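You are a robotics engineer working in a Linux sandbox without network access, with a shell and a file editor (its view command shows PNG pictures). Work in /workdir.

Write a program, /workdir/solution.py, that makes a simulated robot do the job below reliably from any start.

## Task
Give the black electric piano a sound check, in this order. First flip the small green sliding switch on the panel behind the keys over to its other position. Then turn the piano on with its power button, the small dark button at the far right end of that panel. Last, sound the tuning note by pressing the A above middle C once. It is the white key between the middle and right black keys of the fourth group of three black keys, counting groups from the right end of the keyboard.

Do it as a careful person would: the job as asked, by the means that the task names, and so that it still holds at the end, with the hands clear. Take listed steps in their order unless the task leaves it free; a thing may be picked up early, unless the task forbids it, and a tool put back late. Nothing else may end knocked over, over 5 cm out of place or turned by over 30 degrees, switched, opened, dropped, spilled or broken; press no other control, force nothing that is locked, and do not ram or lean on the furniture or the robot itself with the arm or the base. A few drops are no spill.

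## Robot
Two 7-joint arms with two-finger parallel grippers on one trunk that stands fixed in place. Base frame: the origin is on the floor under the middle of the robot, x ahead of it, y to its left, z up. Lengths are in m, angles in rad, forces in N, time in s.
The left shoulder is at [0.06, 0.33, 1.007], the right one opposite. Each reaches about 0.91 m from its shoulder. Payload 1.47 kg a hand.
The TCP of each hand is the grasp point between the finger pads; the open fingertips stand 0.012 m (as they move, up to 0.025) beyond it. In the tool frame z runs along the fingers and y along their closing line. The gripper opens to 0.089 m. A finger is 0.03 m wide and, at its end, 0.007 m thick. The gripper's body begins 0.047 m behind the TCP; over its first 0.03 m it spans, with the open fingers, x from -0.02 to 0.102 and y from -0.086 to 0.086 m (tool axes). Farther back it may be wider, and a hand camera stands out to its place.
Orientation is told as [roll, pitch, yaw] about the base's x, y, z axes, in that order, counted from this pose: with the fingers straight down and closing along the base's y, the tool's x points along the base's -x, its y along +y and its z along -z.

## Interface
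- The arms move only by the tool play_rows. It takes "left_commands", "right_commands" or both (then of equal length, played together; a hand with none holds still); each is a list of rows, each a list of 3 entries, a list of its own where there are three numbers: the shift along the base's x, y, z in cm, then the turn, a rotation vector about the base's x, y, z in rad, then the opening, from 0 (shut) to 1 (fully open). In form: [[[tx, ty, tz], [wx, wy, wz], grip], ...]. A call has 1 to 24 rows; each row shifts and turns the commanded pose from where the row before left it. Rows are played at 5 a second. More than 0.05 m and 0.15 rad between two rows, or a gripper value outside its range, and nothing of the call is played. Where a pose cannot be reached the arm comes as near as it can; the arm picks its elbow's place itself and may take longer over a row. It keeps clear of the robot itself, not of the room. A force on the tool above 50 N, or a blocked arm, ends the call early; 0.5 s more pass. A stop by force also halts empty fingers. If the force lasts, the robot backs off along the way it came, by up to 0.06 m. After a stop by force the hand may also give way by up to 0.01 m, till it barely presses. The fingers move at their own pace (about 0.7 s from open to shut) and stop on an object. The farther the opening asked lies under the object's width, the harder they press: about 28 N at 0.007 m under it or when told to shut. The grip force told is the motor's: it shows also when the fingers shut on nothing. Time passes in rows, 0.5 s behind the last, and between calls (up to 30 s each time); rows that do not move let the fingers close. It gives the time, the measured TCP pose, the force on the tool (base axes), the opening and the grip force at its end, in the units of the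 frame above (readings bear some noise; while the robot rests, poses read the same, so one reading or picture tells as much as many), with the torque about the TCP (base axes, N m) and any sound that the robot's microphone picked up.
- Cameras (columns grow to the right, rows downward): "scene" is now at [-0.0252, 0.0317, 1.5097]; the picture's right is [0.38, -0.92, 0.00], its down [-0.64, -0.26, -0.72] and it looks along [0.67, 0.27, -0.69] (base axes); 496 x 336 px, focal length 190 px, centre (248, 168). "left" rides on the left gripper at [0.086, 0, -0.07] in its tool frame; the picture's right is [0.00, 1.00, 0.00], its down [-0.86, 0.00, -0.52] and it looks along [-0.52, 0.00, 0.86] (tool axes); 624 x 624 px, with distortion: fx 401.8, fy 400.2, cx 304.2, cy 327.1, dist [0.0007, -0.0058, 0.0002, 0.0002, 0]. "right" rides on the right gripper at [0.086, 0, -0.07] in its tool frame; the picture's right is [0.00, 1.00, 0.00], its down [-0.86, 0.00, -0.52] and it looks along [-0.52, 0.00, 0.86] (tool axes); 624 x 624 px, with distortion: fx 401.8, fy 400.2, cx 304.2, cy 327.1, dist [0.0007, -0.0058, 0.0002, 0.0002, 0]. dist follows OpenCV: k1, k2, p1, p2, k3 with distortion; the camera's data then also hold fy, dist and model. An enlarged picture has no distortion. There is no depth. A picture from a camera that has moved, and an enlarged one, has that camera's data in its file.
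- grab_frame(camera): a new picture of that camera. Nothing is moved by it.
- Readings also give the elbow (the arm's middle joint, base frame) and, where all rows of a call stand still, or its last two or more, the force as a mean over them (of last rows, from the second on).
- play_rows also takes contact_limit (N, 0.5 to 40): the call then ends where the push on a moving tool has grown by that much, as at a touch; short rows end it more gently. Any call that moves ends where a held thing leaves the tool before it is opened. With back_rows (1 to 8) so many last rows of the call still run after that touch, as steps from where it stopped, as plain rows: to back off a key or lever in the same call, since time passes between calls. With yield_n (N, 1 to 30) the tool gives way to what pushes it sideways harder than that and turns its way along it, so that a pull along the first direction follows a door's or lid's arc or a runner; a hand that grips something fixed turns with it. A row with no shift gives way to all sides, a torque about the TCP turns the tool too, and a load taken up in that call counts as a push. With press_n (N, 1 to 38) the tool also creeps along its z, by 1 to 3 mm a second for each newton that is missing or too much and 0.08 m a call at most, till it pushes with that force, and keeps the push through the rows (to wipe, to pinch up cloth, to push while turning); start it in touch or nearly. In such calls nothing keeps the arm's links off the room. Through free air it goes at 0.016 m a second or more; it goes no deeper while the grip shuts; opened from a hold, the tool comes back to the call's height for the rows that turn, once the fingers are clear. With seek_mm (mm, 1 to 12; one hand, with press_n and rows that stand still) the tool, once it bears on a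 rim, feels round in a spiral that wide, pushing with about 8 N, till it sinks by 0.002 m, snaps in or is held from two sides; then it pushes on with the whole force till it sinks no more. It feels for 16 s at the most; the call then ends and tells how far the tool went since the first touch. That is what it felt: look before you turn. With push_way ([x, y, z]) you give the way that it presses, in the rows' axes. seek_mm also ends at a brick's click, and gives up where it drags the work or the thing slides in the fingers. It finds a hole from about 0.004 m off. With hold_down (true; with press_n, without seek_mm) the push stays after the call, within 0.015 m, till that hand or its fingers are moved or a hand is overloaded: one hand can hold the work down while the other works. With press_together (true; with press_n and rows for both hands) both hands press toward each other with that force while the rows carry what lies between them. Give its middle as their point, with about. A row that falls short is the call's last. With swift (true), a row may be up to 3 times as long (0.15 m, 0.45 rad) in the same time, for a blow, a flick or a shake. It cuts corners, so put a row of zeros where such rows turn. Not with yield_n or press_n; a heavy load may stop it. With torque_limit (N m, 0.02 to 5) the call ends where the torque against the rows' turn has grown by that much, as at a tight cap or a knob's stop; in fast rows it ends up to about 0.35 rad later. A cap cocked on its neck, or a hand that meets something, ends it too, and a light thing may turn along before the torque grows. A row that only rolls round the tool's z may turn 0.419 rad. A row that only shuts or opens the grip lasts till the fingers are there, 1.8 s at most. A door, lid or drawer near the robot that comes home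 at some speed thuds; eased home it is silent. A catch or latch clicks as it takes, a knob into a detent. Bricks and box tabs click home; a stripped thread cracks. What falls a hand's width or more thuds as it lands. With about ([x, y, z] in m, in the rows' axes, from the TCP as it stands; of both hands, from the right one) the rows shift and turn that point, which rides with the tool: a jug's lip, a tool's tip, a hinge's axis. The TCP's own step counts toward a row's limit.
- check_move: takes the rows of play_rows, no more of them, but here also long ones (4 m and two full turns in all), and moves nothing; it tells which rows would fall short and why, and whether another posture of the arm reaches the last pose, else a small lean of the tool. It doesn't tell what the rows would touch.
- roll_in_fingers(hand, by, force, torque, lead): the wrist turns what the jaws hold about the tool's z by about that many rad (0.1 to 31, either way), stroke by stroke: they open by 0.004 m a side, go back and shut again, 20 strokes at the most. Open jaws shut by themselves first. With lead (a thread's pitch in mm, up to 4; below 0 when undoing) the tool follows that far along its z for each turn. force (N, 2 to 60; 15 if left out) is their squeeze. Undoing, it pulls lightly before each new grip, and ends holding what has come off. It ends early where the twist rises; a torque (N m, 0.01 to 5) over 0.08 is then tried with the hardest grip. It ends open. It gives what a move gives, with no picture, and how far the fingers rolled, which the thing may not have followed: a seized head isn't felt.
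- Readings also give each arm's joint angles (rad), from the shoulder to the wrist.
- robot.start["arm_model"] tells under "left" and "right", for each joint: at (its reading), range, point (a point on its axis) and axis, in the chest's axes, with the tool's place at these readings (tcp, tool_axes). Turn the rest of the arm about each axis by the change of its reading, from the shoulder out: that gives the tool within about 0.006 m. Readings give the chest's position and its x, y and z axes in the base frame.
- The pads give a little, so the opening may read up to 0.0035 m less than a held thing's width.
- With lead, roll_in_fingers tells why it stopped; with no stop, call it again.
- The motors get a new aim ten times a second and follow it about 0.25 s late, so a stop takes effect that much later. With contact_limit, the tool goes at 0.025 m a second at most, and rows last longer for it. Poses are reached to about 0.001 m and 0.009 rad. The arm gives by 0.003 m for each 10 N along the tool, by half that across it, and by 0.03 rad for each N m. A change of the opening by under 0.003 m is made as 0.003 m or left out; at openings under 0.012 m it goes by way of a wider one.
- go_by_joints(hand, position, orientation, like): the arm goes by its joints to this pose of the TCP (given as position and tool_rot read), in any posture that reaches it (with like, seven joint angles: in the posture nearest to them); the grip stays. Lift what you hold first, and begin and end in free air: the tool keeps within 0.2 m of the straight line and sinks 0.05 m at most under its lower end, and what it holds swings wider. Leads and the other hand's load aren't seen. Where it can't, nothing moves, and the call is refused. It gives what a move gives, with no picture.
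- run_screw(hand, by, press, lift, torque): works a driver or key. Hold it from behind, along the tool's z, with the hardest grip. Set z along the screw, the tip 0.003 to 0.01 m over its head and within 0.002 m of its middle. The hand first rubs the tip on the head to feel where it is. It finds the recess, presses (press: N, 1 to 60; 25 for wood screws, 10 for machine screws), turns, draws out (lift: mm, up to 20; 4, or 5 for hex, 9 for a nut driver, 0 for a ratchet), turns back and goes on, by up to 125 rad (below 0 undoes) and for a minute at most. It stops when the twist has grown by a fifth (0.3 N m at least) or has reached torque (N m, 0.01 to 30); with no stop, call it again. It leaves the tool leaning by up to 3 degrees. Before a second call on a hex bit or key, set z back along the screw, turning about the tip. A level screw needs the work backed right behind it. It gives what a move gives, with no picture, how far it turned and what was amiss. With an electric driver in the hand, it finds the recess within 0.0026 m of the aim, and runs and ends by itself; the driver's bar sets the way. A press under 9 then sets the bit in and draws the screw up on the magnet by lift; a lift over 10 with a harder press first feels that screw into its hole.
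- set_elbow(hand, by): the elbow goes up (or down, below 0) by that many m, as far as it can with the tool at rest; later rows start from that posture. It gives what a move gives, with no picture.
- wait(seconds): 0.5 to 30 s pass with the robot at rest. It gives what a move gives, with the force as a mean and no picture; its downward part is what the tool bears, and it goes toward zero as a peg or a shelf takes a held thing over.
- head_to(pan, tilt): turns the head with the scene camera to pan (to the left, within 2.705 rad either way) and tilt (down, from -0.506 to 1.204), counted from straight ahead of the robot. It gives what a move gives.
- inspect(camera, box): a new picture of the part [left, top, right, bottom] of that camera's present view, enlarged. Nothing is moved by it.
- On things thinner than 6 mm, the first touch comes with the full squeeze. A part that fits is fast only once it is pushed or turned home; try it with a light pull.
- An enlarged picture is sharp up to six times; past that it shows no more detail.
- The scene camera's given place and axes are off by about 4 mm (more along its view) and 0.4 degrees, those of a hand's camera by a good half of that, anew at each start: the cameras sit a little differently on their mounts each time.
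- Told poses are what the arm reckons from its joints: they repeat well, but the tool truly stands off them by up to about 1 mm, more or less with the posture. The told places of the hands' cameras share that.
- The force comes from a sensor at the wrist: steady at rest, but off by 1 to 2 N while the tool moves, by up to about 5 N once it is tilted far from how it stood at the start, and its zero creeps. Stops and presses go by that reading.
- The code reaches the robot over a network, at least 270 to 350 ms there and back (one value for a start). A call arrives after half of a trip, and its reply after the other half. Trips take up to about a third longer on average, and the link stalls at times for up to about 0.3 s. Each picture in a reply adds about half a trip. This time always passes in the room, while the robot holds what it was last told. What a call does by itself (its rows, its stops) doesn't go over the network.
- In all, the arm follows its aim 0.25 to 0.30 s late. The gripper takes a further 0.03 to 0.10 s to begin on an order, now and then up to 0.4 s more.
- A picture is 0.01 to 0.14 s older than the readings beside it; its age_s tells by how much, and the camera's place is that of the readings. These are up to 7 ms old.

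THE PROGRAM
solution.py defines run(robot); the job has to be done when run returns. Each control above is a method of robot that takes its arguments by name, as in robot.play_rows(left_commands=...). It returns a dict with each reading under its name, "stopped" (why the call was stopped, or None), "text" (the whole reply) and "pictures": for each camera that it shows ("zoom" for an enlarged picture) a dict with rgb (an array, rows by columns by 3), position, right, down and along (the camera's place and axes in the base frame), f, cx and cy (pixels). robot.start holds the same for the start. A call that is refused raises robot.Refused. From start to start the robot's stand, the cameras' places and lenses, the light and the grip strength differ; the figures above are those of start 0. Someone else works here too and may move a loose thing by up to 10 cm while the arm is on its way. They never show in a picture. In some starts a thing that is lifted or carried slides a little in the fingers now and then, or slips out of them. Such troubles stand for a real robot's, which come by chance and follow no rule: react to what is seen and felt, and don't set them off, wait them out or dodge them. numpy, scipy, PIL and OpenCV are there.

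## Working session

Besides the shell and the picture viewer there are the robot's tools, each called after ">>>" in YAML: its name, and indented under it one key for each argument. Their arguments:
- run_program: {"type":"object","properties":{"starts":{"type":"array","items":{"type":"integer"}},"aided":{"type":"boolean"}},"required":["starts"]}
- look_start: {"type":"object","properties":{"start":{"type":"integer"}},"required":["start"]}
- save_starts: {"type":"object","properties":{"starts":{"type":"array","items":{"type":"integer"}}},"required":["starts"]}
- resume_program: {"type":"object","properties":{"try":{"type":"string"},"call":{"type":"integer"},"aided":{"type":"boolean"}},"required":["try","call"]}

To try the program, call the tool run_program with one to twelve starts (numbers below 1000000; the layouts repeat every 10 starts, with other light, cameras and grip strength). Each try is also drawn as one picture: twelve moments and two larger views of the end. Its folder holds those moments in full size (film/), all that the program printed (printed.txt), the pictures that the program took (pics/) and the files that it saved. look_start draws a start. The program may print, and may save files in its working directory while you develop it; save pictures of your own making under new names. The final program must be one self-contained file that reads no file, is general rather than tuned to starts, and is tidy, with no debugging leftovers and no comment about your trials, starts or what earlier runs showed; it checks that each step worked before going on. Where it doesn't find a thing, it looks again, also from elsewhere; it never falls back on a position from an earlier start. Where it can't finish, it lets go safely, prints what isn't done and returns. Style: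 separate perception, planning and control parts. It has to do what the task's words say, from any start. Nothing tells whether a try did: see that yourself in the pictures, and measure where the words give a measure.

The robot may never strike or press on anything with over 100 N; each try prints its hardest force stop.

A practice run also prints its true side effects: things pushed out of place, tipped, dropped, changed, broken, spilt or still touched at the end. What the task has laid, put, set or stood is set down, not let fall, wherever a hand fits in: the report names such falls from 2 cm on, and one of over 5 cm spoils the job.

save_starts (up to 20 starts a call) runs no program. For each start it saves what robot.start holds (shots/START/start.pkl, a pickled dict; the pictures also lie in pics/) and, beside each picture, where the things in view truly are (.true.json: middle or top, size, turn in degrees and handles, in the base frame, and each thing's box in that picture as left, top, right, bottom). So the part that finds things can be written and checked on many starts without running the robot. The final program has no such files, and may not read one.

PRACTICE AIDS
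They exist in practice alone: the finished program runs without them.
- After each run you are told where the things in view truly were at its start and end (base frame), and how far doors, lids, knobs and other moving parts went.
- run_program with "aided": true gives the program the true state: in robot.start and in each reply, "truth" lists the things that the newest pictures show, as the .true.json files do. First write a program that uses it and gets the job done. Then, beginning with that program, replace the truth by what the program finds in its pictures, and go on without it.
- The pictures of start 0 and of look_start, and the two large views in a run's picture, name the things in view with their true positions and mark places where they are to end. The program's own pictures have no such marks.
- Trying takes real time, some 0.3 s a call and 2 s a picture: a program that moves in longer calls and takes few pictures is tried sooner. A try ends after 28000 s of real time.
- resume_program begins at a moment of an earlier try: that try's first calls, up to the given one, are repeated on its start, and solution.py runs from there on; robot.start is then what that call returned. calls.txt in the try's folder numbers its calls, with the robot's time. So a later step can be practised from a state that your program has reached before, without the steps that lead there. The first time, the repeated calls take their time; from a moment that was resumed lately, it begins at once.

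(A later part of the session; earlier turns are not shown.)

View /tmp/m0.png

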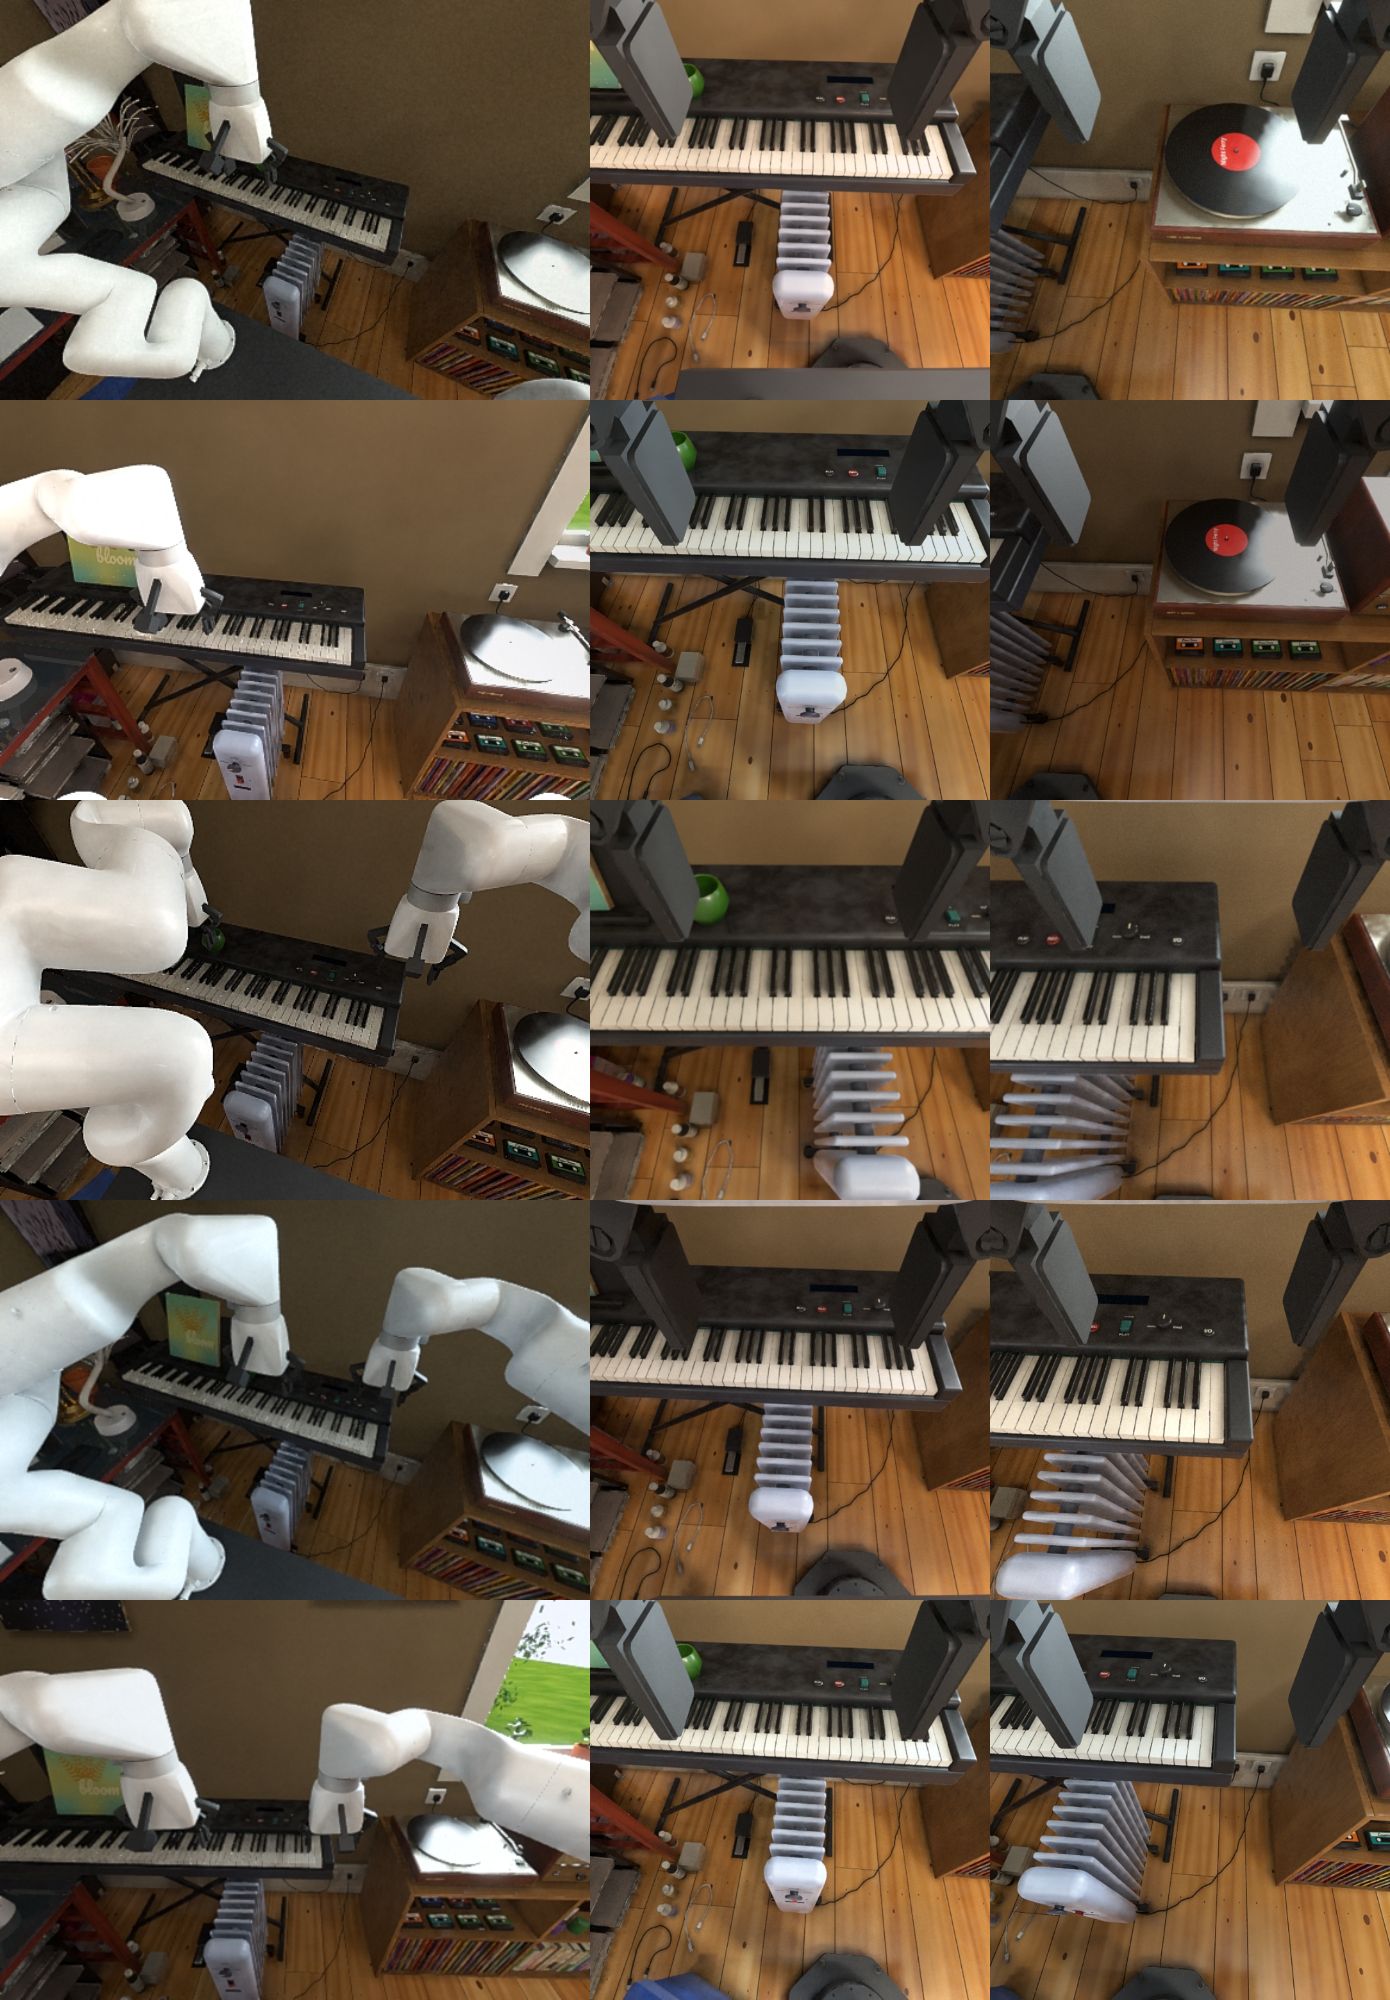

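View /tmp/m1.png

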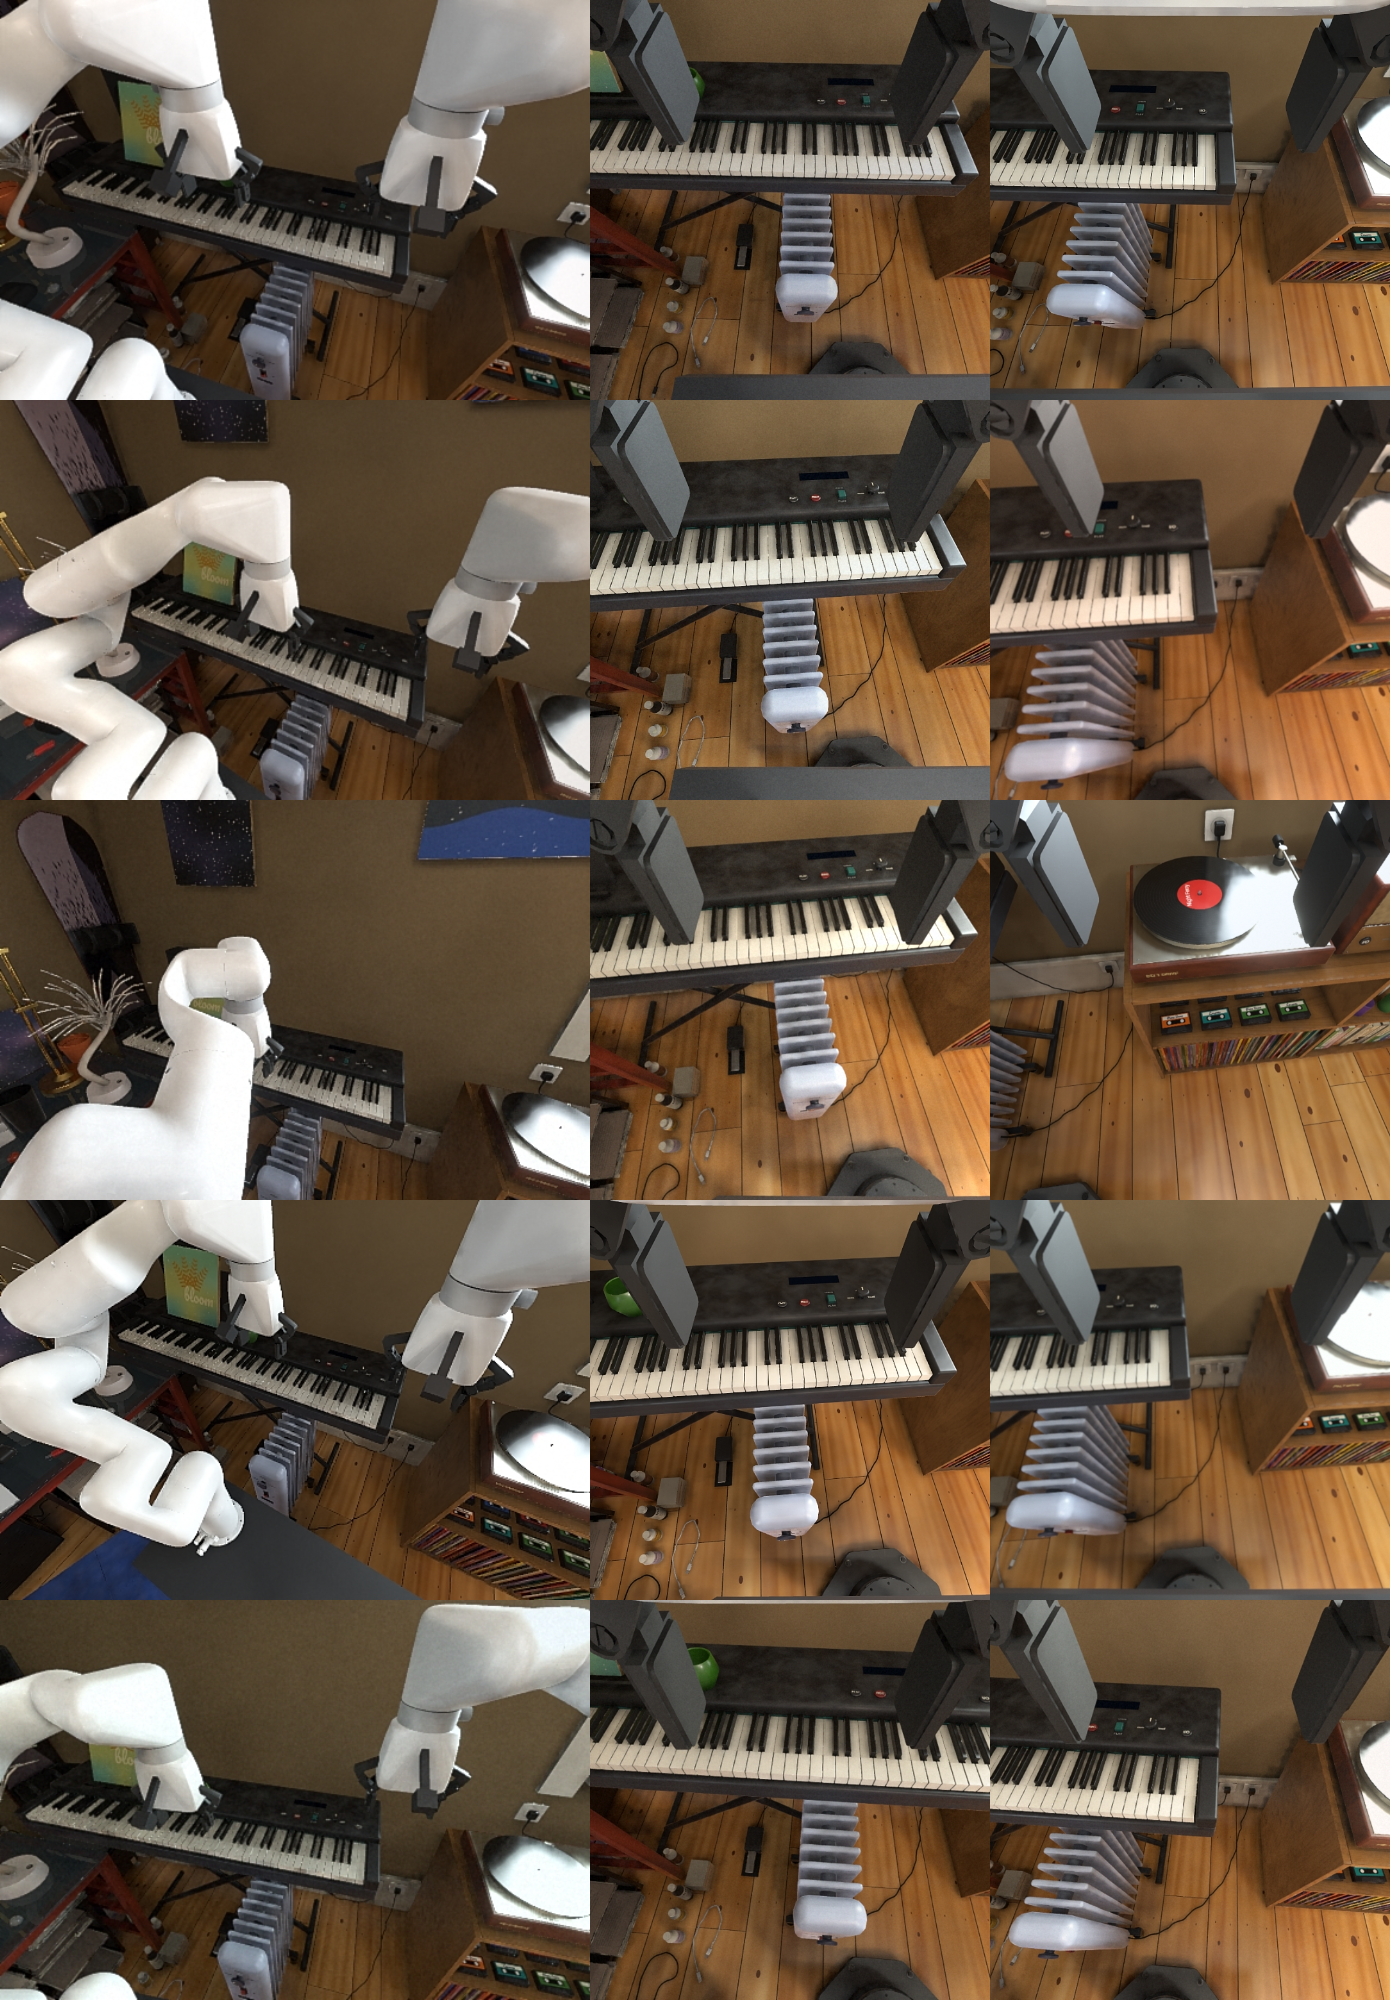

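```bash
mkdir -p /workdir/dev; cd /workdir/dev; cat > kin.py <<'E'
import numpy as np, pickle
from scipy.spatial.transform import Rotation as Ro
from scipy.optimize import least_squares
R0=np.diag([-1.,1,-1])
class Arm:
    def __init__(s,m,chest):
        s.at=np.array(m['at']); s.ax=np.array(m['axis']); s.ax/=np.linalg.norm(s.ax,axis=1)[:,None]
        s.pt=np.array(m['point'])+chest; s.tcp=np.array(m['tcp'])+chest; s.R=np.array(m['tool_axes']).T; s.rng=np.array(m['range'])
    def fk(s,q):
        R=np.eye(3);t=np.zeros(3);pts=[]
        for a,p,d in zip(s.ax,s.pt,q-s.at):
            pts.append(R@p+t)
            r=Ro.from_rotvec(a*d).as_matrix(); t=t+R@(p-r@p); R=R@r
        return R@s.tcp+t,R@s.R,pts
    def ik(s,p,R,q0):
        def f(q):
            a,b,_=s.fk(q); return np.r_[a-p,0.3*Ro.from_matrix(b@R.T).as_rotvec(),1e-3*(q-q0)]
        r=least_squares(f,np.clip(q0,s.rng[:,0]+1e-3,s.rng[:,1]-1e-3),bounds=(s.rng[:,0],s.rng[:,1]))
        return r.x,np.linalg.norm(r.fun[:6])
def load(st):
    d=pickle.load(open(f'/workdir/shots/{st}/start.pkl','rb'))
    return d,{h:Arm(d['arm_model'][h],np.array(d['chest position'])) for h in('left','right')}
if __name__=='__main__':
    d,A=load(4)
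    for h,tg in (('left',[.806,.027,.863]),('right',[.806,.027,.863]),('left',[.778,-.122,.864]),('right',[.778,-.122,.864]),('right',[.788,.059,.864]),('left',[.654,.41,.82])):
        a=A[h]; tg=np.array(tg)
        for th in (0,10,15,20,25,30,35,40):
            R=Ro.from_euler('xyz',[0,-np.radians(th),0]).as_matrix()@R0
            q,e=a.ik(tg-R[:,2]*.025,R,a.at)
            print(h,tg,th,np.round(q,2),round(e,4), np.round(np.linalg.norm(a.fk(q)[2][5]-a.pt[0]),3))
E
python kin.py
```

```text
left [0.806 0.027 0.863] 0 [ 0.39  1.23 -0.    0.4   0.    1.36 -2.76] 0.07 0.649
left [0.806 0.027 0.863] 10 [ 0.42  1.24 -0.07  0.4   0.    1.26 -2.74] 0.0363 0.649
left [0.806 0.027 0.863] 15 [ 0.44  1.25 -0.11  0.4   0.    1.21 -2.72] 0.0199 0.649
left [0.806 0.027 0.863] 20 [ 0.46  1.26 -0.16  0.4   0.01  1.15 -2.71] 0.0038 0.649
left [0.806 0.027 0.863] 25 [ 0.53  1.05 -0.21  0.83 -0.    0.87 -2.68] 0.0 0.634
left [0.806 0.027 0.863] 30 [ 0.57  0.96 -0.24  1.04 -0.06  0.68 -2.63] 0.0 0.616
left [0.806 0.027 0.863] 35 [ 0.61  0.91 -0.27  1.19 -0.13  0.52 -2.55] 0.0 0.6
left [0.806 0.027 0.863] 40 [ 0.65  0.89 -0.33  1.3  -0.2   0.37 -2.45] 0.0 0.585
right [0.806 0.027 0.863] 0 [ 0.45  1.24  0.    0.4  -0.    1.32 -2.7 ] 0.0866 0.649
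right [0.806 0.027 0.863] 10 [ 0.49  1.25 -0.08  0.4  -0.    1.22 -2.68] 0.0542 0.649
right [0.806 0.027 0.863] 15 [ 0.51  1.26 -0.12  0.4  -0.    1.17 -2.66] 0.0384 0.649
right [0.806 0.027 0.863] 20 [ 0.53  1.27 -0.17  0.4  -0.    1.12 -2.64] 0.023 0.649
right [0.806 0.027 0.863] 25 [ 0.55  1.29 -0.22  0.4  -0.    1.06 -2.61] 0.008 0.649
right [0.806 0.027 0.863] 30 [ 0.59  1.14 -0.23  0.71 -0.07  0.85 -2.56] 0.0 0.641
right [0.806 0.027 0.863] 35 [ 0.64  1.04 -0.27  0.94 -0.13  0.65 -2.49] 0.0 0.625
right [0.806 0.027 0.863] 40 [ 0.7   1.   -0.33  1.09 -0.2   0.49 -2.4 ] 0.0 0.611
left [ 0.778 -0.122  0.864] 0 [ 0.56  1.25 -0.    0.4   0.    1.28 -2.58] 0.1032 0.649
left [ 0.778 -0.122  0.864] 10 [ 0.61  1.26 -0.1   0.4   0.    1.19 -2.56] 0.0731 0.649
left [ 0.778 -0.122  0.864] 15 [ 0.63  1.27 -0.15  0.4   0.    1.14 -2.54] 0.0585 0.649
left [ 0.778 -0.122  0.864] 20 [ 0.66  1.28 -0.21  0.4   0.    1.09 -2.52] 0.0443 0.649
left [ 0.778 -0.122  0.864] 25 [ 0.68  1.3  -0.27  0.4  -0.    1.04 -2.49] 0.0306 0.649
left [ 0.778 -0.122  0.864] 30 [ 0.71  1.32 -0.33  0.4  -0.    0.99 -2.45] 0.0176 0.649
left [ 0.778 -0.122  0.864] 35 [ 0.73  1.34 -0.39  0.4  -0.01  0.93 -2.41] 0.0053 0.649
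left [ 0.778 -0.122  0.864] 40 [ 0.78  1.2  -0.34  0.7  -0.19  0.73 -2.3 ] 0.0 0.642
right [ 0.778 -0.122  0.864] 0 [ 0.28  1.21 -0.    0.4   0.    1.48 -2.86] 0.0266 0.649
right [ 0.778 -0.122  0.864] 10 [ 0.36  1.01 -0.14  0.78  0.08  1.19 -2.87] 0.0 0.637
right [ 0.778 -0.122  0.864] 15 [ 0.4   0.88 -0.17  1.05  0.06  0.97 -2.86] 0.0 0.615
right [ 0.778 -0.122  0.864] 20 [ 0.43  0.8  -0.19  1.24  0.04  0.78 -2.84] 0.0 0.593
right [ 0.778 -0.122  0.864] 25 [ 0.46  0.74 -0.2   1.38 -0.01  0.62 -2.8 ] 0.0 0.573
right [ 0.778 -0.122  0.864] 30 [ 0.49  0.7  -0.23  1.5  -0.06  0.46 -2.74] 0.0 0.554
right [ 0.778 -0.122  0.864] 35 [ 0.52  0.68 -0.27  1.6  -0.13  0.31 -2.66] 0.0 0.537
right [ 0.778 -0.122  0.864] 40 [ 0.59  0.68 -0.34  1.67 -0.2   0.16 -2.56] 0.0 0.522
right [0.788 0.059 0.864] 0 [ 0.49  1.24  0.    0.4  -0.    1.32 -2.65] 0.0855 0.649
right [0.788 0.059 0.864] 10 [ 0.53  1.25 -0.09  0.4  -0.    1.23 -2.63] 0.0538 0.649
right [0.788 0.059 0.864] 15 [ 0.56  1.26 -0.14  0.4  -0.    1.18 -2.61] 0.0384 0.649
right [0.788 0.059 0.864] 20 [ 0.58  1.27 -0.19  0.4  -0.    1.13 -2.59] 0.0233 0.649
right [0.788 0.059 0.864] 25 [ 0.6   1.28 -0.24  0.4  -0.01  1.07 -2.56] 0.0087 0.649
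right [0.788 0.059 0.864] 30 [ 0.65  1.15 -0.24  0.68 -0.08  0.88 -2.51] 0.0 0.642
right [0.788 0.059 0.864] 35 [ 0.7   1.05 -0.28  0.92 -0.15  0.68 -2.43] 0.0 0.627
right [0.788 0.059 0.864] 40 [ 0.75  1.   -0.35  1.07 -0.22  0.53 -2.34] 0.0 0.613
left [0.654 0.41  0.82 ] 0 [-0.56  0.62  0.53  1.62 -0.36  0.99 -3.05] 0.0 0.532
left [0.654 0.41  0.82 ] 10 [-0.62  0.51  0.53  1.86 -0.35  0.69 -3.05] 0.0 0.485
left [0.654 0.41  0.82 ] 15 [-0.64  0.46  0.52  1.96 -0.35  0.54 -3.05] 0.0 0.462
left [0.654 0.41  0.82 ] 20 [-0.64  0.42  0.5   2.06 -0.35  0.38 -3.05] 0.0 0.441
left [0.654 0.41  0.82 ] 25 [-0.63  0.4   0.46  2.14 -0.35  0.23 -3.05] 0.0 0.42
left [0.654 0.41  0.82 ] 30 [-0.59  0.38  0.4   2.21 -0.35  0.07 -3.05] 0.0 0.402
left [0.654 0.41  0.82 ] 35 [-0.54  0.38  0.32  2.27 -0.44 -0.09 -2.97] 0.0 0.388
left [0.654 0.41  0.82 ] 40 [ 2.69 -0.39 -2.91  2.33 -0.34 -0.26 -3.05] 0.0001 0.373
```

```bash
cd /workdir; cat > dev/mot.py <<'E'
import numpy as np, cv2, pickle
from scipy.spatial.transform import Rotation as Ro
R0=np.diag([-1.,1,-1])
def rot(rpy): return Ro.from_euler('xyz',rpy).as_matrix()@R0
def ori(tilt,yaw=0,spin=0):
    return Ro.from_euler('z',yaw).as_matrix()@Ro.from_euler('y',-tilt).as_matrix()@Ro.from_euler('z',spin).as_matrix()@R0
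class M:
    def __init__(s,robot):
        s.r=robot; s.st=robot.start; s.grip={'left':1.,'right':1.}; s.log=[]
        for h in s.grip: s.grip[h]=1. if s.st[h+'_width']>.08 else s.st[h+'_width']/.089
    def up(s,o,name=''):
        if 'left_position' in o: s.st=o
        s.log.append((name,o)); return o
    def pose(s,h): return np.array(s.st[h+'_position']),rot(s.st[h+'_tool_rot'])
    def go(s,h,p,R=None,grip=None,step=.035,name='',**kw):
        p0,Rr=s.pose(h)
        if R is None: R=Rr
        if grip is not None: s.grip[h]=grip
        d=np.array(p)-p0; w=Ro.from_matrix(R@Rr.T).as_rotvec()
        n=max(1,int(np.ceil(max(np.linalg.norm(d)/step,np.linalg.norm(w)/.14))))
        rows=[[(d*100/n).tolist(),(w/n).tolist(),s.grip[h]]]*n
        for i in range(0,n,24):
            o=s.up(s.r.play_rows(**{h+'_commands':rows[i:i+24]},**kw),name)
            if o['stopped']: break
        p1,R1=s.pose(h)
        print(name,h,'err mm',np.round((p1-p)*1000,1),'rot',round(np.linalg.norm(Ro.from_matrix(R@R1.T).as_rotvec()),3),'F',o[h+'_contact_force'],'stop',o['stopped'],o[h+'_joint angles'],list(o.get('pictures',{})))
        return o
    def save(s): pickle.dump(s.log,open('log.pkl','wb'))
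E
cat dev/mot.py > solution.py; cat >> solution.py <<'E'
def run(robot):
    m=M(robot)
    T={t['name']:t for t in robot.start['truth']}
    sw=np.array(T['piano mode switch']['centre']); ax=T['piano mode switch']['axis']; yaw=np.arctan2(ax[1],ax[0])
    m.go('right',[.35,-.35,1.15])
    o=m.go('left',[.45,.2,1.12],ori(.3,yaw,0))
    print(o['text'])
    o=m.go('left',sw+[-.05,-.04,.10],ori(.3,yaw,0),name='a')
    o=m.up(robot.grab_frame(camera='left'),'g'); print(o['text'])
    o=m.up(robot.inspect(camera='left',box=[200,250,450,500]),'z'); print(o['text'])
    m.go('left',[.5,.2,1.12],ori(.3,yaw,0))
    o=m.go('left',[.5,.2,1.12],ori(.54,yaw,-np.pi/2),name='b')
    o=m.go('left',[.5,.2,1.12],ori(.54,yaw,np.pi),name='b')
    o=m.go('left',sw+[-.05,-.04,.12],ori(.54,yaw,np.pi),name='c')
    o=m.up(robot.grab_frame(camera='left'),'g')
    o=m.go('left',sw+[-.04,-.0,.05],ori(.54,yaw,np.pi),name='d')
    o=m.up(robot.grab_frame(camera='left'),'g')
    o=m.up(robot.inspect(camera='left',box=[230,250,380,400]),'z')
    o=m.go('left',sw+[-.04,-.0,.05],ori(.54,yaw,np.pi),grip=0,name='e')
    o=m.up(robot.wait(seconds=1)); print(o['text'])
    o=m.up(robot.grab_frame(camera='left'),'g')
    m.save()
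E
```

```text
(no output)
```

>>> run_program:
  starts: [3]
  aided: true

```text
start 3: the program ran to its end; ended at 27 s after 16 calls; force stops 0; side effects: none; picture: runs/002_start3/film.png
truly, at the start (base frame, m): piano mode switch middle [0.718, 0.091, 0.867], slid to 0.0 (shut 0.0, open 0.012); piano power button middle [0.706, -0.059, 0.864], slid to -0.0 (shut 0.0, open 0.002); piano a four key middle [0.604, 0.469, 0.82], turned to -0.0 degrees (shut 0.0, open 2.0); piano a seven key middle [0.577, -0.024, 0.82], turned to -0.0 degrees (shut 0.0, open 2.0); piano g seven key middle [0.578, -0.001, 0.82], turned to -0.0 degrees (shut 0.0, open 2.0); piano b seven key middle [0.583, -0.05, 0.82], turned to -0.0 degrees (shut 0.0, open 2.0); piano c eight key middle [0.587, -0.072, 0.82], turned to -0.0 degrees (shut 0.0, open 2.0); piano f seven key middle [0.588, 0.024, 0.82], turned to -0.0 degrees (shut 0.0, open 2.0); piano a sharp seven key middle [0.616, -0.038, 0.827], turned to -0.0 degrees (shut 0.0, open 2.0); piano g sharp seven key middle [0.617, -0.014, 0.827], turned to -0.0 degrees (shut 0.0, open 2.0); piano f sharp seven key middle [0.618, 0.009, 0.827], turned to -0.0 degrees (shut 0.0, open 2.0); piano e seven key middle [0.589, 0.044, 0.82], turned to -0.0 degrees (shut 0.0, open 2.0); piano d seven key middle [0.582, 0.07, 0.82], turned to -0.0 degrees (shut 0.0, open 2.0); piano d sharp seven key middle [0.621, 0.056, 0.827], turned to -0.0 degrees (shut 0.0, open 2.0); piano c seven key middle [0.591, 0.095, 0.82], turned to -0.0 degrees (shut 0.0, open 2.0); piano c sharp seven key middle [0.622, 0.079, 0.827], turned to -0.0 degrees (shut 0.0, open 2.0)
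truly, at the end (base frame, m): piano mode switch middle [0.718, 0.091, 0.867], slid to 0.0 (shut 0.0, open 0.012); piano power button middle [0.706, -0.059, 0.864], slid to -0.0 (shut 0.0, open 0.002); piano a four key middle [0.604, 0.469, 0.82], turned to -0.0 degrees (shut 0.0, open 2.0); piano g six key middle [0.587, 0.164, 0.82], turned to -0.0 degrees (shut 0.0, open 2.0); piano d six key middle [0.591, 0.234, 0.82], turned to -0.0 degrees (shut 0.0, open 2.0); piano f six key middle [0.597, 0.188, 0.82], turned to -0.0 degrees (shut 0.0, open 2.0); piano e six key middle [0.598, 0.208, 0.82], turned to -0.0 degrees (shut 0.0, open 2.0); piano a six key middle [0.586, 0.14, 0.82], turned to -0.0 degrees (shut 0.0, open 2.0); piano f sharp six key middle [0.627, 0.173, 0.827], turned to -0.0 degrees (shut 0.0, open 2.0); piano d sharp six key middle [0.63, 0.22, 0.827], turned to -0.0 degrees (shut 0.0, open 2.0); piano c six key middle [0.6, 0.259, 0.82], turned to -0.0 degrees (shut 0.0, open 2.0); piano g sharp six key middle [0.626, 0.15, 0.827], turned to -0.0 degrees (shut 0.0, open 2.0); piano c sharp six key middle [0.631, 0.244, 0.827], turned to -0.0 degrees (shut 0.0, open 2.0); piano b six key middle [0.592, 0.115, 0.82], turned to -0.0 degrees (shut 0.0, open 2.0); piano b five key middle [0.602, 0.279, 0.82], turned to -0.0 degrees (shut 0.0, open 2.0); piano a sharp six key middle [0.625, 0.126, 0.827], turned to -0.0 degrees (shut 0.0, open 2.0)
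truly, parts that move: piano mode switch slides from 0 (shut) to 12 (open) mm: 0 at the start, 0 to 0 on the way, 0 at the end; piano power button slides from 0 (shut) to 2 (open) mm: -0 at the start, -0 to -0 on the way, -0 at the end; piano a four key turns from 0 (shut) to 2 (open) degrees: -0 at the start, -0 to -0 on the way, -0 at the end; piano a seven key turns from 0 (shut) to 2 (open) degrees: -0 at the start, -0 to -0 on the way, -0 at the end; piano g seven key turns from 0 (shut) to 2 (open) degrees: -0 at the start, -0 to -0 on the way, -0 at the end; piano b seven key turns from 0 (shut) to 2 (open) degrees: -0 at the start, -0 to -0 on the way, -0 at the end; piano c eight key turns from 0 (shut) to 2 (open) degrees: -0 at the start, -0 to -0 on the way, -0 at the end; piano f seven key turns from 0 (shut) to 2 (open) degrees: -0 at the start, -0 to -0 on the way, -0 at the end
-0.047]
left_contact_force: [-0.5, 0.0, -0.5]
left_torque: [0.01, -0.08, -0.01]
left_width: 0.0888
left_finger_force: 0.0
left_joint angles: [1.016, -0.517, -0.476, 2.105, -0.396, 1.258, -2.548]
left_elbow: [0.026, 0.4309, 1.2849]
right_position: [0.3499, -0.349, 1.1497]
right_tool_rot: [0.0, 0.0, 0.0]
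right_contact_force: [-0.1, 0.2, 0.0]
right_torque: [-0.03, -0.02, 0.0]
right_width: 0.0888
right_finger_force: 0.1
right_joint angles: [0.36, -0.613, -0.262, 2.035, -0.15, 1.702, -3.018]
right_elbow: [-0.0541, -0.3871, 1.2761]
left joints allow a turn about the tool's z of: [1.047, -6.283]
chest position: [-0.0, 0.0, 1.007]
chest axes: [[1.0, 0.0, 0.0], [0.0, 1.0, 0.0], [0.0, 0.0, 1.0]]
head pan, tilt: [0.33, 0.738]
a left err mm [0.  0.2 0.7] rot 0.005 F [-0.2, 0.1, -0.3] stop None [0.904, 0.545, -0.576, 1.484, 0.222, 0.909, -2.868] []
taken
2.49 times; it has an f, cx and cy of its own
 left err mm [ 0.2 -0.4 -1.1] rot 0.004 F [-0.4, 0.0, -0.4] stop None [1.061, -0.37, -0.599, 1.991, -0.351, 1.192, -2.642] []
b left err mm [-0.4  0.8  0.4] rot 0.517 F [-0.5, -0.1, -0.5] stop None [2.332, -1.412, -0.733, 2.026, -1.508, 2.114, -3.056] []
b left err mm [ 0.  -0.2 -0.8] rot 2.082 F [-0.3, -0.3, -0.7] stop None [2.334, -1.412, -0.737, 2.026, -1.508, 2.112, -3.054] []
c left err mm [-168.2  148.7  132.3] rot 2.083 F [-0.3, 0.0, -0.3] stop None [2.334, -1.412, -0.737, 2.028, -1.508, 2.112, -3.054] []
d left err mm [-178.2  108.7  202.3] rot 2.083 F [-0.4, 0.0, -0.6] stop None [2.334, -1.412, -0.737, 2.028, -1.508, 2.112, -3.054] []
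e left err mm [-178.1  108.7  202.3] rot 2.083 F [-0.6, 0.1, -0.3] stop None [2.334, -1.412, -0.737, 2.028, -1.508, 2.112, -3.054] []
clock: 25.9
left_position: [0.4998, 0.1997, 1.1193]
left_tool_rot: [0.428, -0.185, -1.138]
left_contact_force: [-0.5, 0.1, -0.4]
left_mean force: [-0.43, -0.02, -0.38]
left_torque: [0.0, -0.07, -0.02]
left_width: 0.0
left_finger_force: 22.9
left_joint angles: [2.334, -1.412, -0.737, 2.028, -1.508, 2.112, -3.054]
left_elbow: [0.2811, 0.51, 1.0918]
right_position: [0.3499, -0.349, 1.1497]
right_tool_rot: [0.0, 0.0, 0.0]
right_contact_force: [0.0, -0.3, 0.1]
right_mean force: [-0.05, 0.09, 0.08]
right_torque: [0.04, 0.0, 0.0]
right_width: 0.0888
right_finger_force: 0.0
right_joint angles: [0.36, -0.613, -0.262, 2.035, -0.15, 1.702, -3.018]
right_elbow: [-0.0541, -0.3871, 1.2761]
chest position: [-0.0, 0.0, 1.007]
chest axes: [[1.0, 0.0, 0.0], [0.0, 1.0, 0.0], [0.0, 0.0, 1.0]]
head pan, tilt: [0.33, 0.738]
```

```bash
cd /workdir; ls runs/002_start3 runs/002_start3/pics; cat runs/002_start3/calls.txt | cut -c1-200
```

```text
runs/002_start3:
calls.txt
film
film.png
log.pkl
pics
printed.txt
solution.py

runs/002_start3/pics:
000_left.json
000_left.png
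000_right.json
000_right.png
000_scene.json
000_scene.png
005_left.json
005_left.png
006_zoom.json
006_zoom.png
013_left.json
013_left.png
015_left.json
015_left.png
016_zoom.json
016_zoom.png
020_left.json
020_left.png
1 3.6 s play_rows
2 5.5 s play_rows
3 8.9 s play_rows
4 9.3 s grab_frame
5 9.9 s inspect
6 13.3 s play_rows
7 16.9 s play_rows
8 18.8 s play_rows
9 19.9 s play_rows
10 20.2 s grab_frame
11 21.5 s play_rows
12 21.9 s grab_frame
13 22.5 s inspect
14 23.8 s play_rows
15 25.9 s wait
16 26.2 s grab_frame
```

```bash
cd /workdir; python - <<'E'
import glob,cv2,numpy as np
f=sorted(glob.glob('runs/002_start3/pics/*.png')); print(f)
f=[x for x in f if '000' not in x.split('/')[-1]]
im=[cv2.resize(cv2.imread(x),(800,800))[::-1,::-1] for x in f[:2]]
cv2.imwrite('/tmp/a.png',np.hstack(im))
E
```

```text
['runs/002_start3/pics/000_left.png', 'runs/002_start3/pics/000_right.png', 'runs/002_start3/pics/000_scene.png', 'runs/002_start3/pics/005_left.png', 'runs/002_start3/pics/006_zoom.png', 'runs/002_start3/pics/013_left.png', 'runs/002_start3/pics/015_left.png', 'runs/002_start3/pics/016_zoom.png', 'runs/002_start3/pics/020_left.png']
```

View /tmp/a.png

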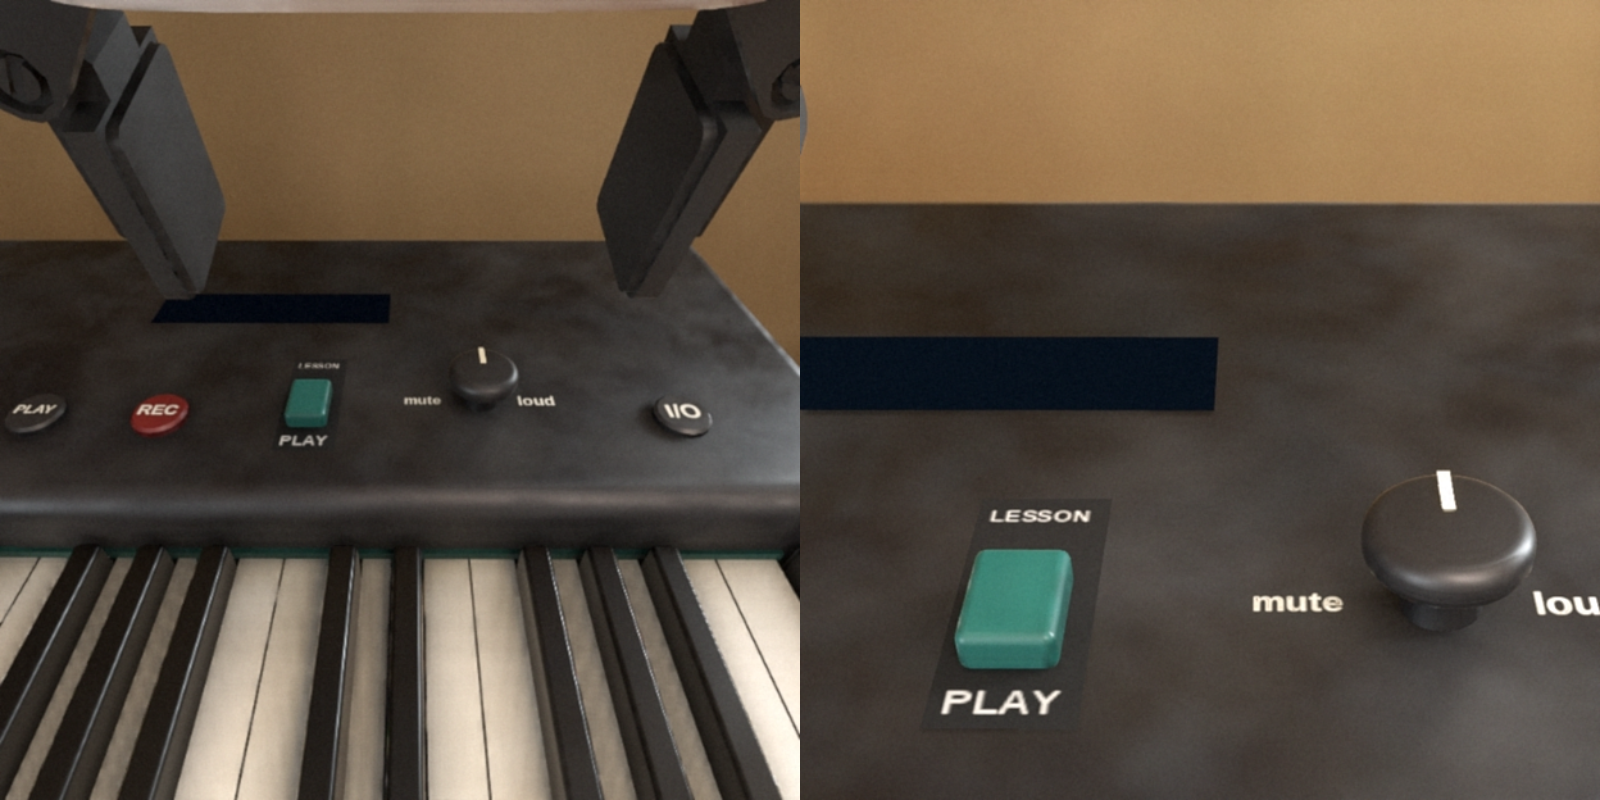

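```bash
cd /workdir; cat dev/mot.py > solution.py; cat >> solution.py <<'E'
def run(robot):
    m=M(robot)
    T={t['name']:t for t in robot.start['truth']}
    sw=np.array(T['piano mode switch']['centre']); ax=T['piano mode switch']['axis']; yaw=np.arctan2(ax[1],ax[0])
    key=np.array(T['piano a four key']['handles'][0])
    g=lambda n,c='left': m.up(robot.grab_frame(camera=c),n)
    m.go('right',[.35,-.35,1.15])
    m.go('left',[.4,.2,1.18],ori(.2,0,np.pi/2))
    m.go('left',[.5,.2,1.18],ori(.54,0,np.pi)); g('over')
    m.go('left',sw+[-.07,-.04,.10],ori(.54,yaw,np.pi)); g('panel')
    m.go('left',sw+[-.04,0,.04],ori(.54,yaw,np.pi)); g('sw')
    m.go('left',sw+[-.04,0,.04],ori(.54,yaw,np.pi),grip=0); m.up(robot.wait(seconds=1)); g('swc')
    m.go('left',key+[-.03,0,.12],ori(.3,yaw,np.pi)); g('key')
    m.go('left',key+[-.0,0,.04],ori(.3,yaw,np.pi)); g('key2')
    m.go('left',[.45,.0,1.10],ori(0,0,np.pi/2))
    m.up(robot.head_to(pan=0,tilt=.7))
    P=m.up(robot.grab_frame(camera='scene'),'scene')['pictures']['scene']
    m.go('right',[.35,-.3,1.15],ori(0,0,-np.pi/2 if m.st['right_joint angles'][6]<0 else np.pi/2))
    m.go('left',[.45,.0,1.10],ori(0,0,np.pi))
    for k in range(1):
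        P=g('scene','scene')['pictures']['scene']
        d=np.array([.45,0,1.10])-P['position']; u=P['cx']+P['f']*(d@P['right'])/(d@P['along']); v=P['cy']+P['f']*(d@P['down'])/(d@P['along'])
        m.up(robot.inspect(camera='scene',box=[int(u-40),int(v-35),int(u+40),int(v+19)]),'zoom')
    m.save()
E
cat > dev/show.py <<'E'
import pickle,sys,cv2,numpy as np
def show(run,names=None,size=624,cols=3,out='/tmp/a.png'):
    L=pickle.load(open(run+'/log.pkl','rb')); ims=[]
    for n,o in L:
        if names and n not in names: continue
        for c,p in o.get('pictures',{}).items():
            im=p['rgb'][:,:,::-1]; s=size/max(im.shape); im=cv2.resize(im,None,fx=s,fy=s,interpolation=cv2.INTER_AREA if s<1 else cv2.INTER_CUBIC)
            t=np.zeros((size,size,3),np.uint8); t[:im.shape[0],:im.shape[1]]=im[:size,:size]
            cv2.putText(t,n,(5,20),0,.6,(0,255,255),2); ims.append(t)
    while len(ims)%cols: ims.append(ims[0]*0)
    cv2.imwrite(out,np.vstack([np.hstack(ims[i:i+cols]) for i in range(0,len(ims),cols)]))
if __name__=='__main__':
    show(sys.argv[1],sys.argv[4:] or None,int(sys.argv[2]),int(sys.argv[3]))
E
```

```text
(no output)
```

>>> run_program:
  starts: [4]
  aided: true

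```text
start 4: the program ran to its end; ended at 41 s after 22 calls; force stops 0; side effects: none; picture: runs/003_start4/film.png
truly, at the start (base frame, m): piano mode switch middle [0.794, 0.027, 0.867], slid to 0.0 (shut 0.0, open 0.012); piano power button middle [0.778, -0.122, 0.864], slid to -0.0 (shut 0.0, open 0.002); piano a four key middle [0.689, 0.408, 0.82], turned to -0.0 degrees (shut 0.0, open 2.0); piano a seven key middle [0.65, -0.084, 0.82], turned to -0.0 degrees (shut 0.0, open 2.0); piano g seven key middle [0.652, -0.061, 0.82], turned to -0.0 degrees (shut 0.0, open 2.0); piano b seven key middle [0.656, -0.11, 0.82], turned to -0.0 degrees (shut 0.0, open 2.0); piano c eight key middle [0.66, -0.132, 0.82], turned to -0.0 degrees (shut 0.0, open 2.0); piano f seven key middle [0.662, -0.036, 0.82], turned to -0.0 degrees (shut 0.0, open 2.0); piano e seven key middle [0.664, -0.017, 0.82], turned to -0.0 degrees (shut 0.0, open 2.0); piano d seven key middle [0.658, 0.009, 0.82], turned to -0.0 degrees (shut 0.0, open 2.0); piano a sharp seven key middle [0.689, -0.099, 0.827], turned to -0.0 degrees (shut 0.0, open 2.0); piano g sharp seven key middle [0.691, -0.076, 0.827], turned to -0.0 degrees (shut 0.0, open 2.0); piano f sharp seven key middle [0.693, -0.052, 0.827], turned to -0.0 degrees (shut 0.0, open 2.0)
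truly, at the end (base frame, m): piano power button middle [0.778, -0.122, 0.864], slid to -0.0 (shut 0.0, open 0.002); piano a four key middle [0.689, 0.408, 0.82], turned to -0.0 degrees (shut 0.0, open 2.0); piano d seven key middle [0.658, 0.009, 0.82], turned to -0.0 degrees (shut 0.0, open 2.0); piano g seven key middle [0.652, -0.061, 0.82], turned to -0.0 degrees (shut 0.0, open 2.0); piano e seven key middle [0.664, -0.017, 0.82], turned to -0.0 degrees (shut 0.0, open 2.0); piano f seven key middle [0.662, -0.036, 0.82], turned to -0.0 degrees (shut 0.0, open 2.0); piano a seven key middle [0.65, -0.084, 0.82], turned to -0.0 degrees (shut 0.0, open 2.0); piano c seven key middle [0.668, 0.034, 0.82], turned to -0.0 degrees (shut 0.0, open 2.0); piano b six key middle [0.669, 0.054, 0.82], turned to -0.0 degrees (shut 0.0, open 2.0); piano a six key middle [0.663, 0.08, 0.82], turned to -0.0 degrees (shut 0.0, open 2.0); piano b seven key middle [0.656, -0.11, 0.82], turned to -0.0 degrees (shut 0.0, open 2.0); piano d sharp seven key middle [0.696, -0.006, 0.827], turned to -0.0 degrees (shut 0.0, open 2.0); piano g six key middle [0.665, 0.103, 0.82], turned to -0.0 degrees (shut 0.0, open 2.0); piano f sharp seven key middle [0.693, -0.052, 0.827], turned to -0.0 degrees (shut 0.0, open 2.0); piano c sharp seven key middle [0.698, 0.018, 0.827], turned to -0.0 degrees (shut 0.0, open 2.0); piano g sharp seven key middle [0.691, -0.076, 0.827], turned to -0.0 degrees (shut 0.0, open 2.0)
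truly, parts that move: piano mode switch slides from 0 (shut) to 12 (open) mm: 0 at the start, 0 to 0 on the way, 0 at the end; piano power button slides from 0 (shut) to 2 (open) mm: -0 at the start, -0 to -0 on the way, -0 at the end; piano a four key turns from 0 (shut) to 2 (open) degrees: -0 at the start, -0 to -0 on the way, -0 at the end; piano a seven key turns from 0 (shut) to 2 (open) degrees: -0 at the start, -0 to -0 on the way, -0 at the end; piano g seven key turns from 0 (shut) to 2 (open) degrees: -0 at the start, -0 to -0 on the way, -0 at the end; piano b seven key turns from 0 (shut) to 2 (open) degrees: -0 at the start, -0 to -0 on the way, -0 at the end; piano c eight key turns from 0 (shut) to 2 (open) degrees: -0 at the start, -0 to -0 on the way, -0 at the end; piano f seven key turns from 0 (shut) to 2 (open) degrees: -0 at the start, -0 to -0 on the way, -0 at the end
 right err mm [-0.1 -0.2  0.3] rot 0.002 F [-0.1, 0.1, 0.1] stop None [0.752, -0.702, -0.476, 2.019, -0.307, 1.759, -2.822] []
 left err mm [ 0.3 -0.6 -0.5] rot 0.004 F [-0.1, -0.4, 0.3] stop None [0.672, -0.482, -0.169, 1.925, -0.176, 1.518, -1.059] []
 left err mm [-0.4  1.2 -0.6] rot 0.007 F [-0.7, 0.5, -0.8] stop None [0.309, -0.431, 0.045, 2.053, -0.197, 1.018, 0.419] []
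 left err mm [-0.3  0.   0.6] rot 0.006 F [-0.6, 0.2, -1.0] stop None [0.433, 0.658, 0.131, 1.302, -0.449, 0.738, 0.702] []
 left err mm [ 0.2 -1.3  0.2] rot 0.006 F [-0.6, 0.4, -1.2] stop None [0.368, 0.747, 0.106, 1.337, -0.459, 0.588, 0.667] []
 left err mm [-0.4  0.7  0. ] rot 0.005 F [-0.5, 0.4, -1.0] stop None [0.367, 0.745, 0.108, 1.337, -0.454, 0.597, 0.668] []
 left err mm [ 1.  -0.7 -1.1] rot 0.005 F [-0.5, 0.1, -0.4] stop None [-0.351, 0.162, 0.201, 2.0, 0.065, 0.689, -0.284] []
 left err mm [-0.7  0.9  0.5] rot 0.004 F [-0.7, -0.1, -0.5] stop None [-0.319, 0.367, 0.18, 1.962, 0.016, 0.529, -0.257] []
 left err mm [-0.8  0.4  0.2] rot 0.006 F [0.2, 0.3, -0.2] stop None [0.127, 0.141, 0.637, 1.52, -0.087, 1.503, -0.805] []
 right err mm [-1.4 -0.1  0.4] rot 0.007 F [-0.1, 0.4, -0.2] stop None [0.344, -0.588, -0.148, 2.033, -0.087, 1.695, -1.361] []
 left err mm [0.1 0.4 0.2] rot 0.0 F [-0.3, 0.0, 0.1] stop None [0.232, 0.141, 0.52, 1.51, -0.07, 1.511, 0.75] []
```

```bash
cd /workdir; R=$(ls -d runs/* | tail -1); python dev/show.py $R 560 3
```

```text
(no output)
```

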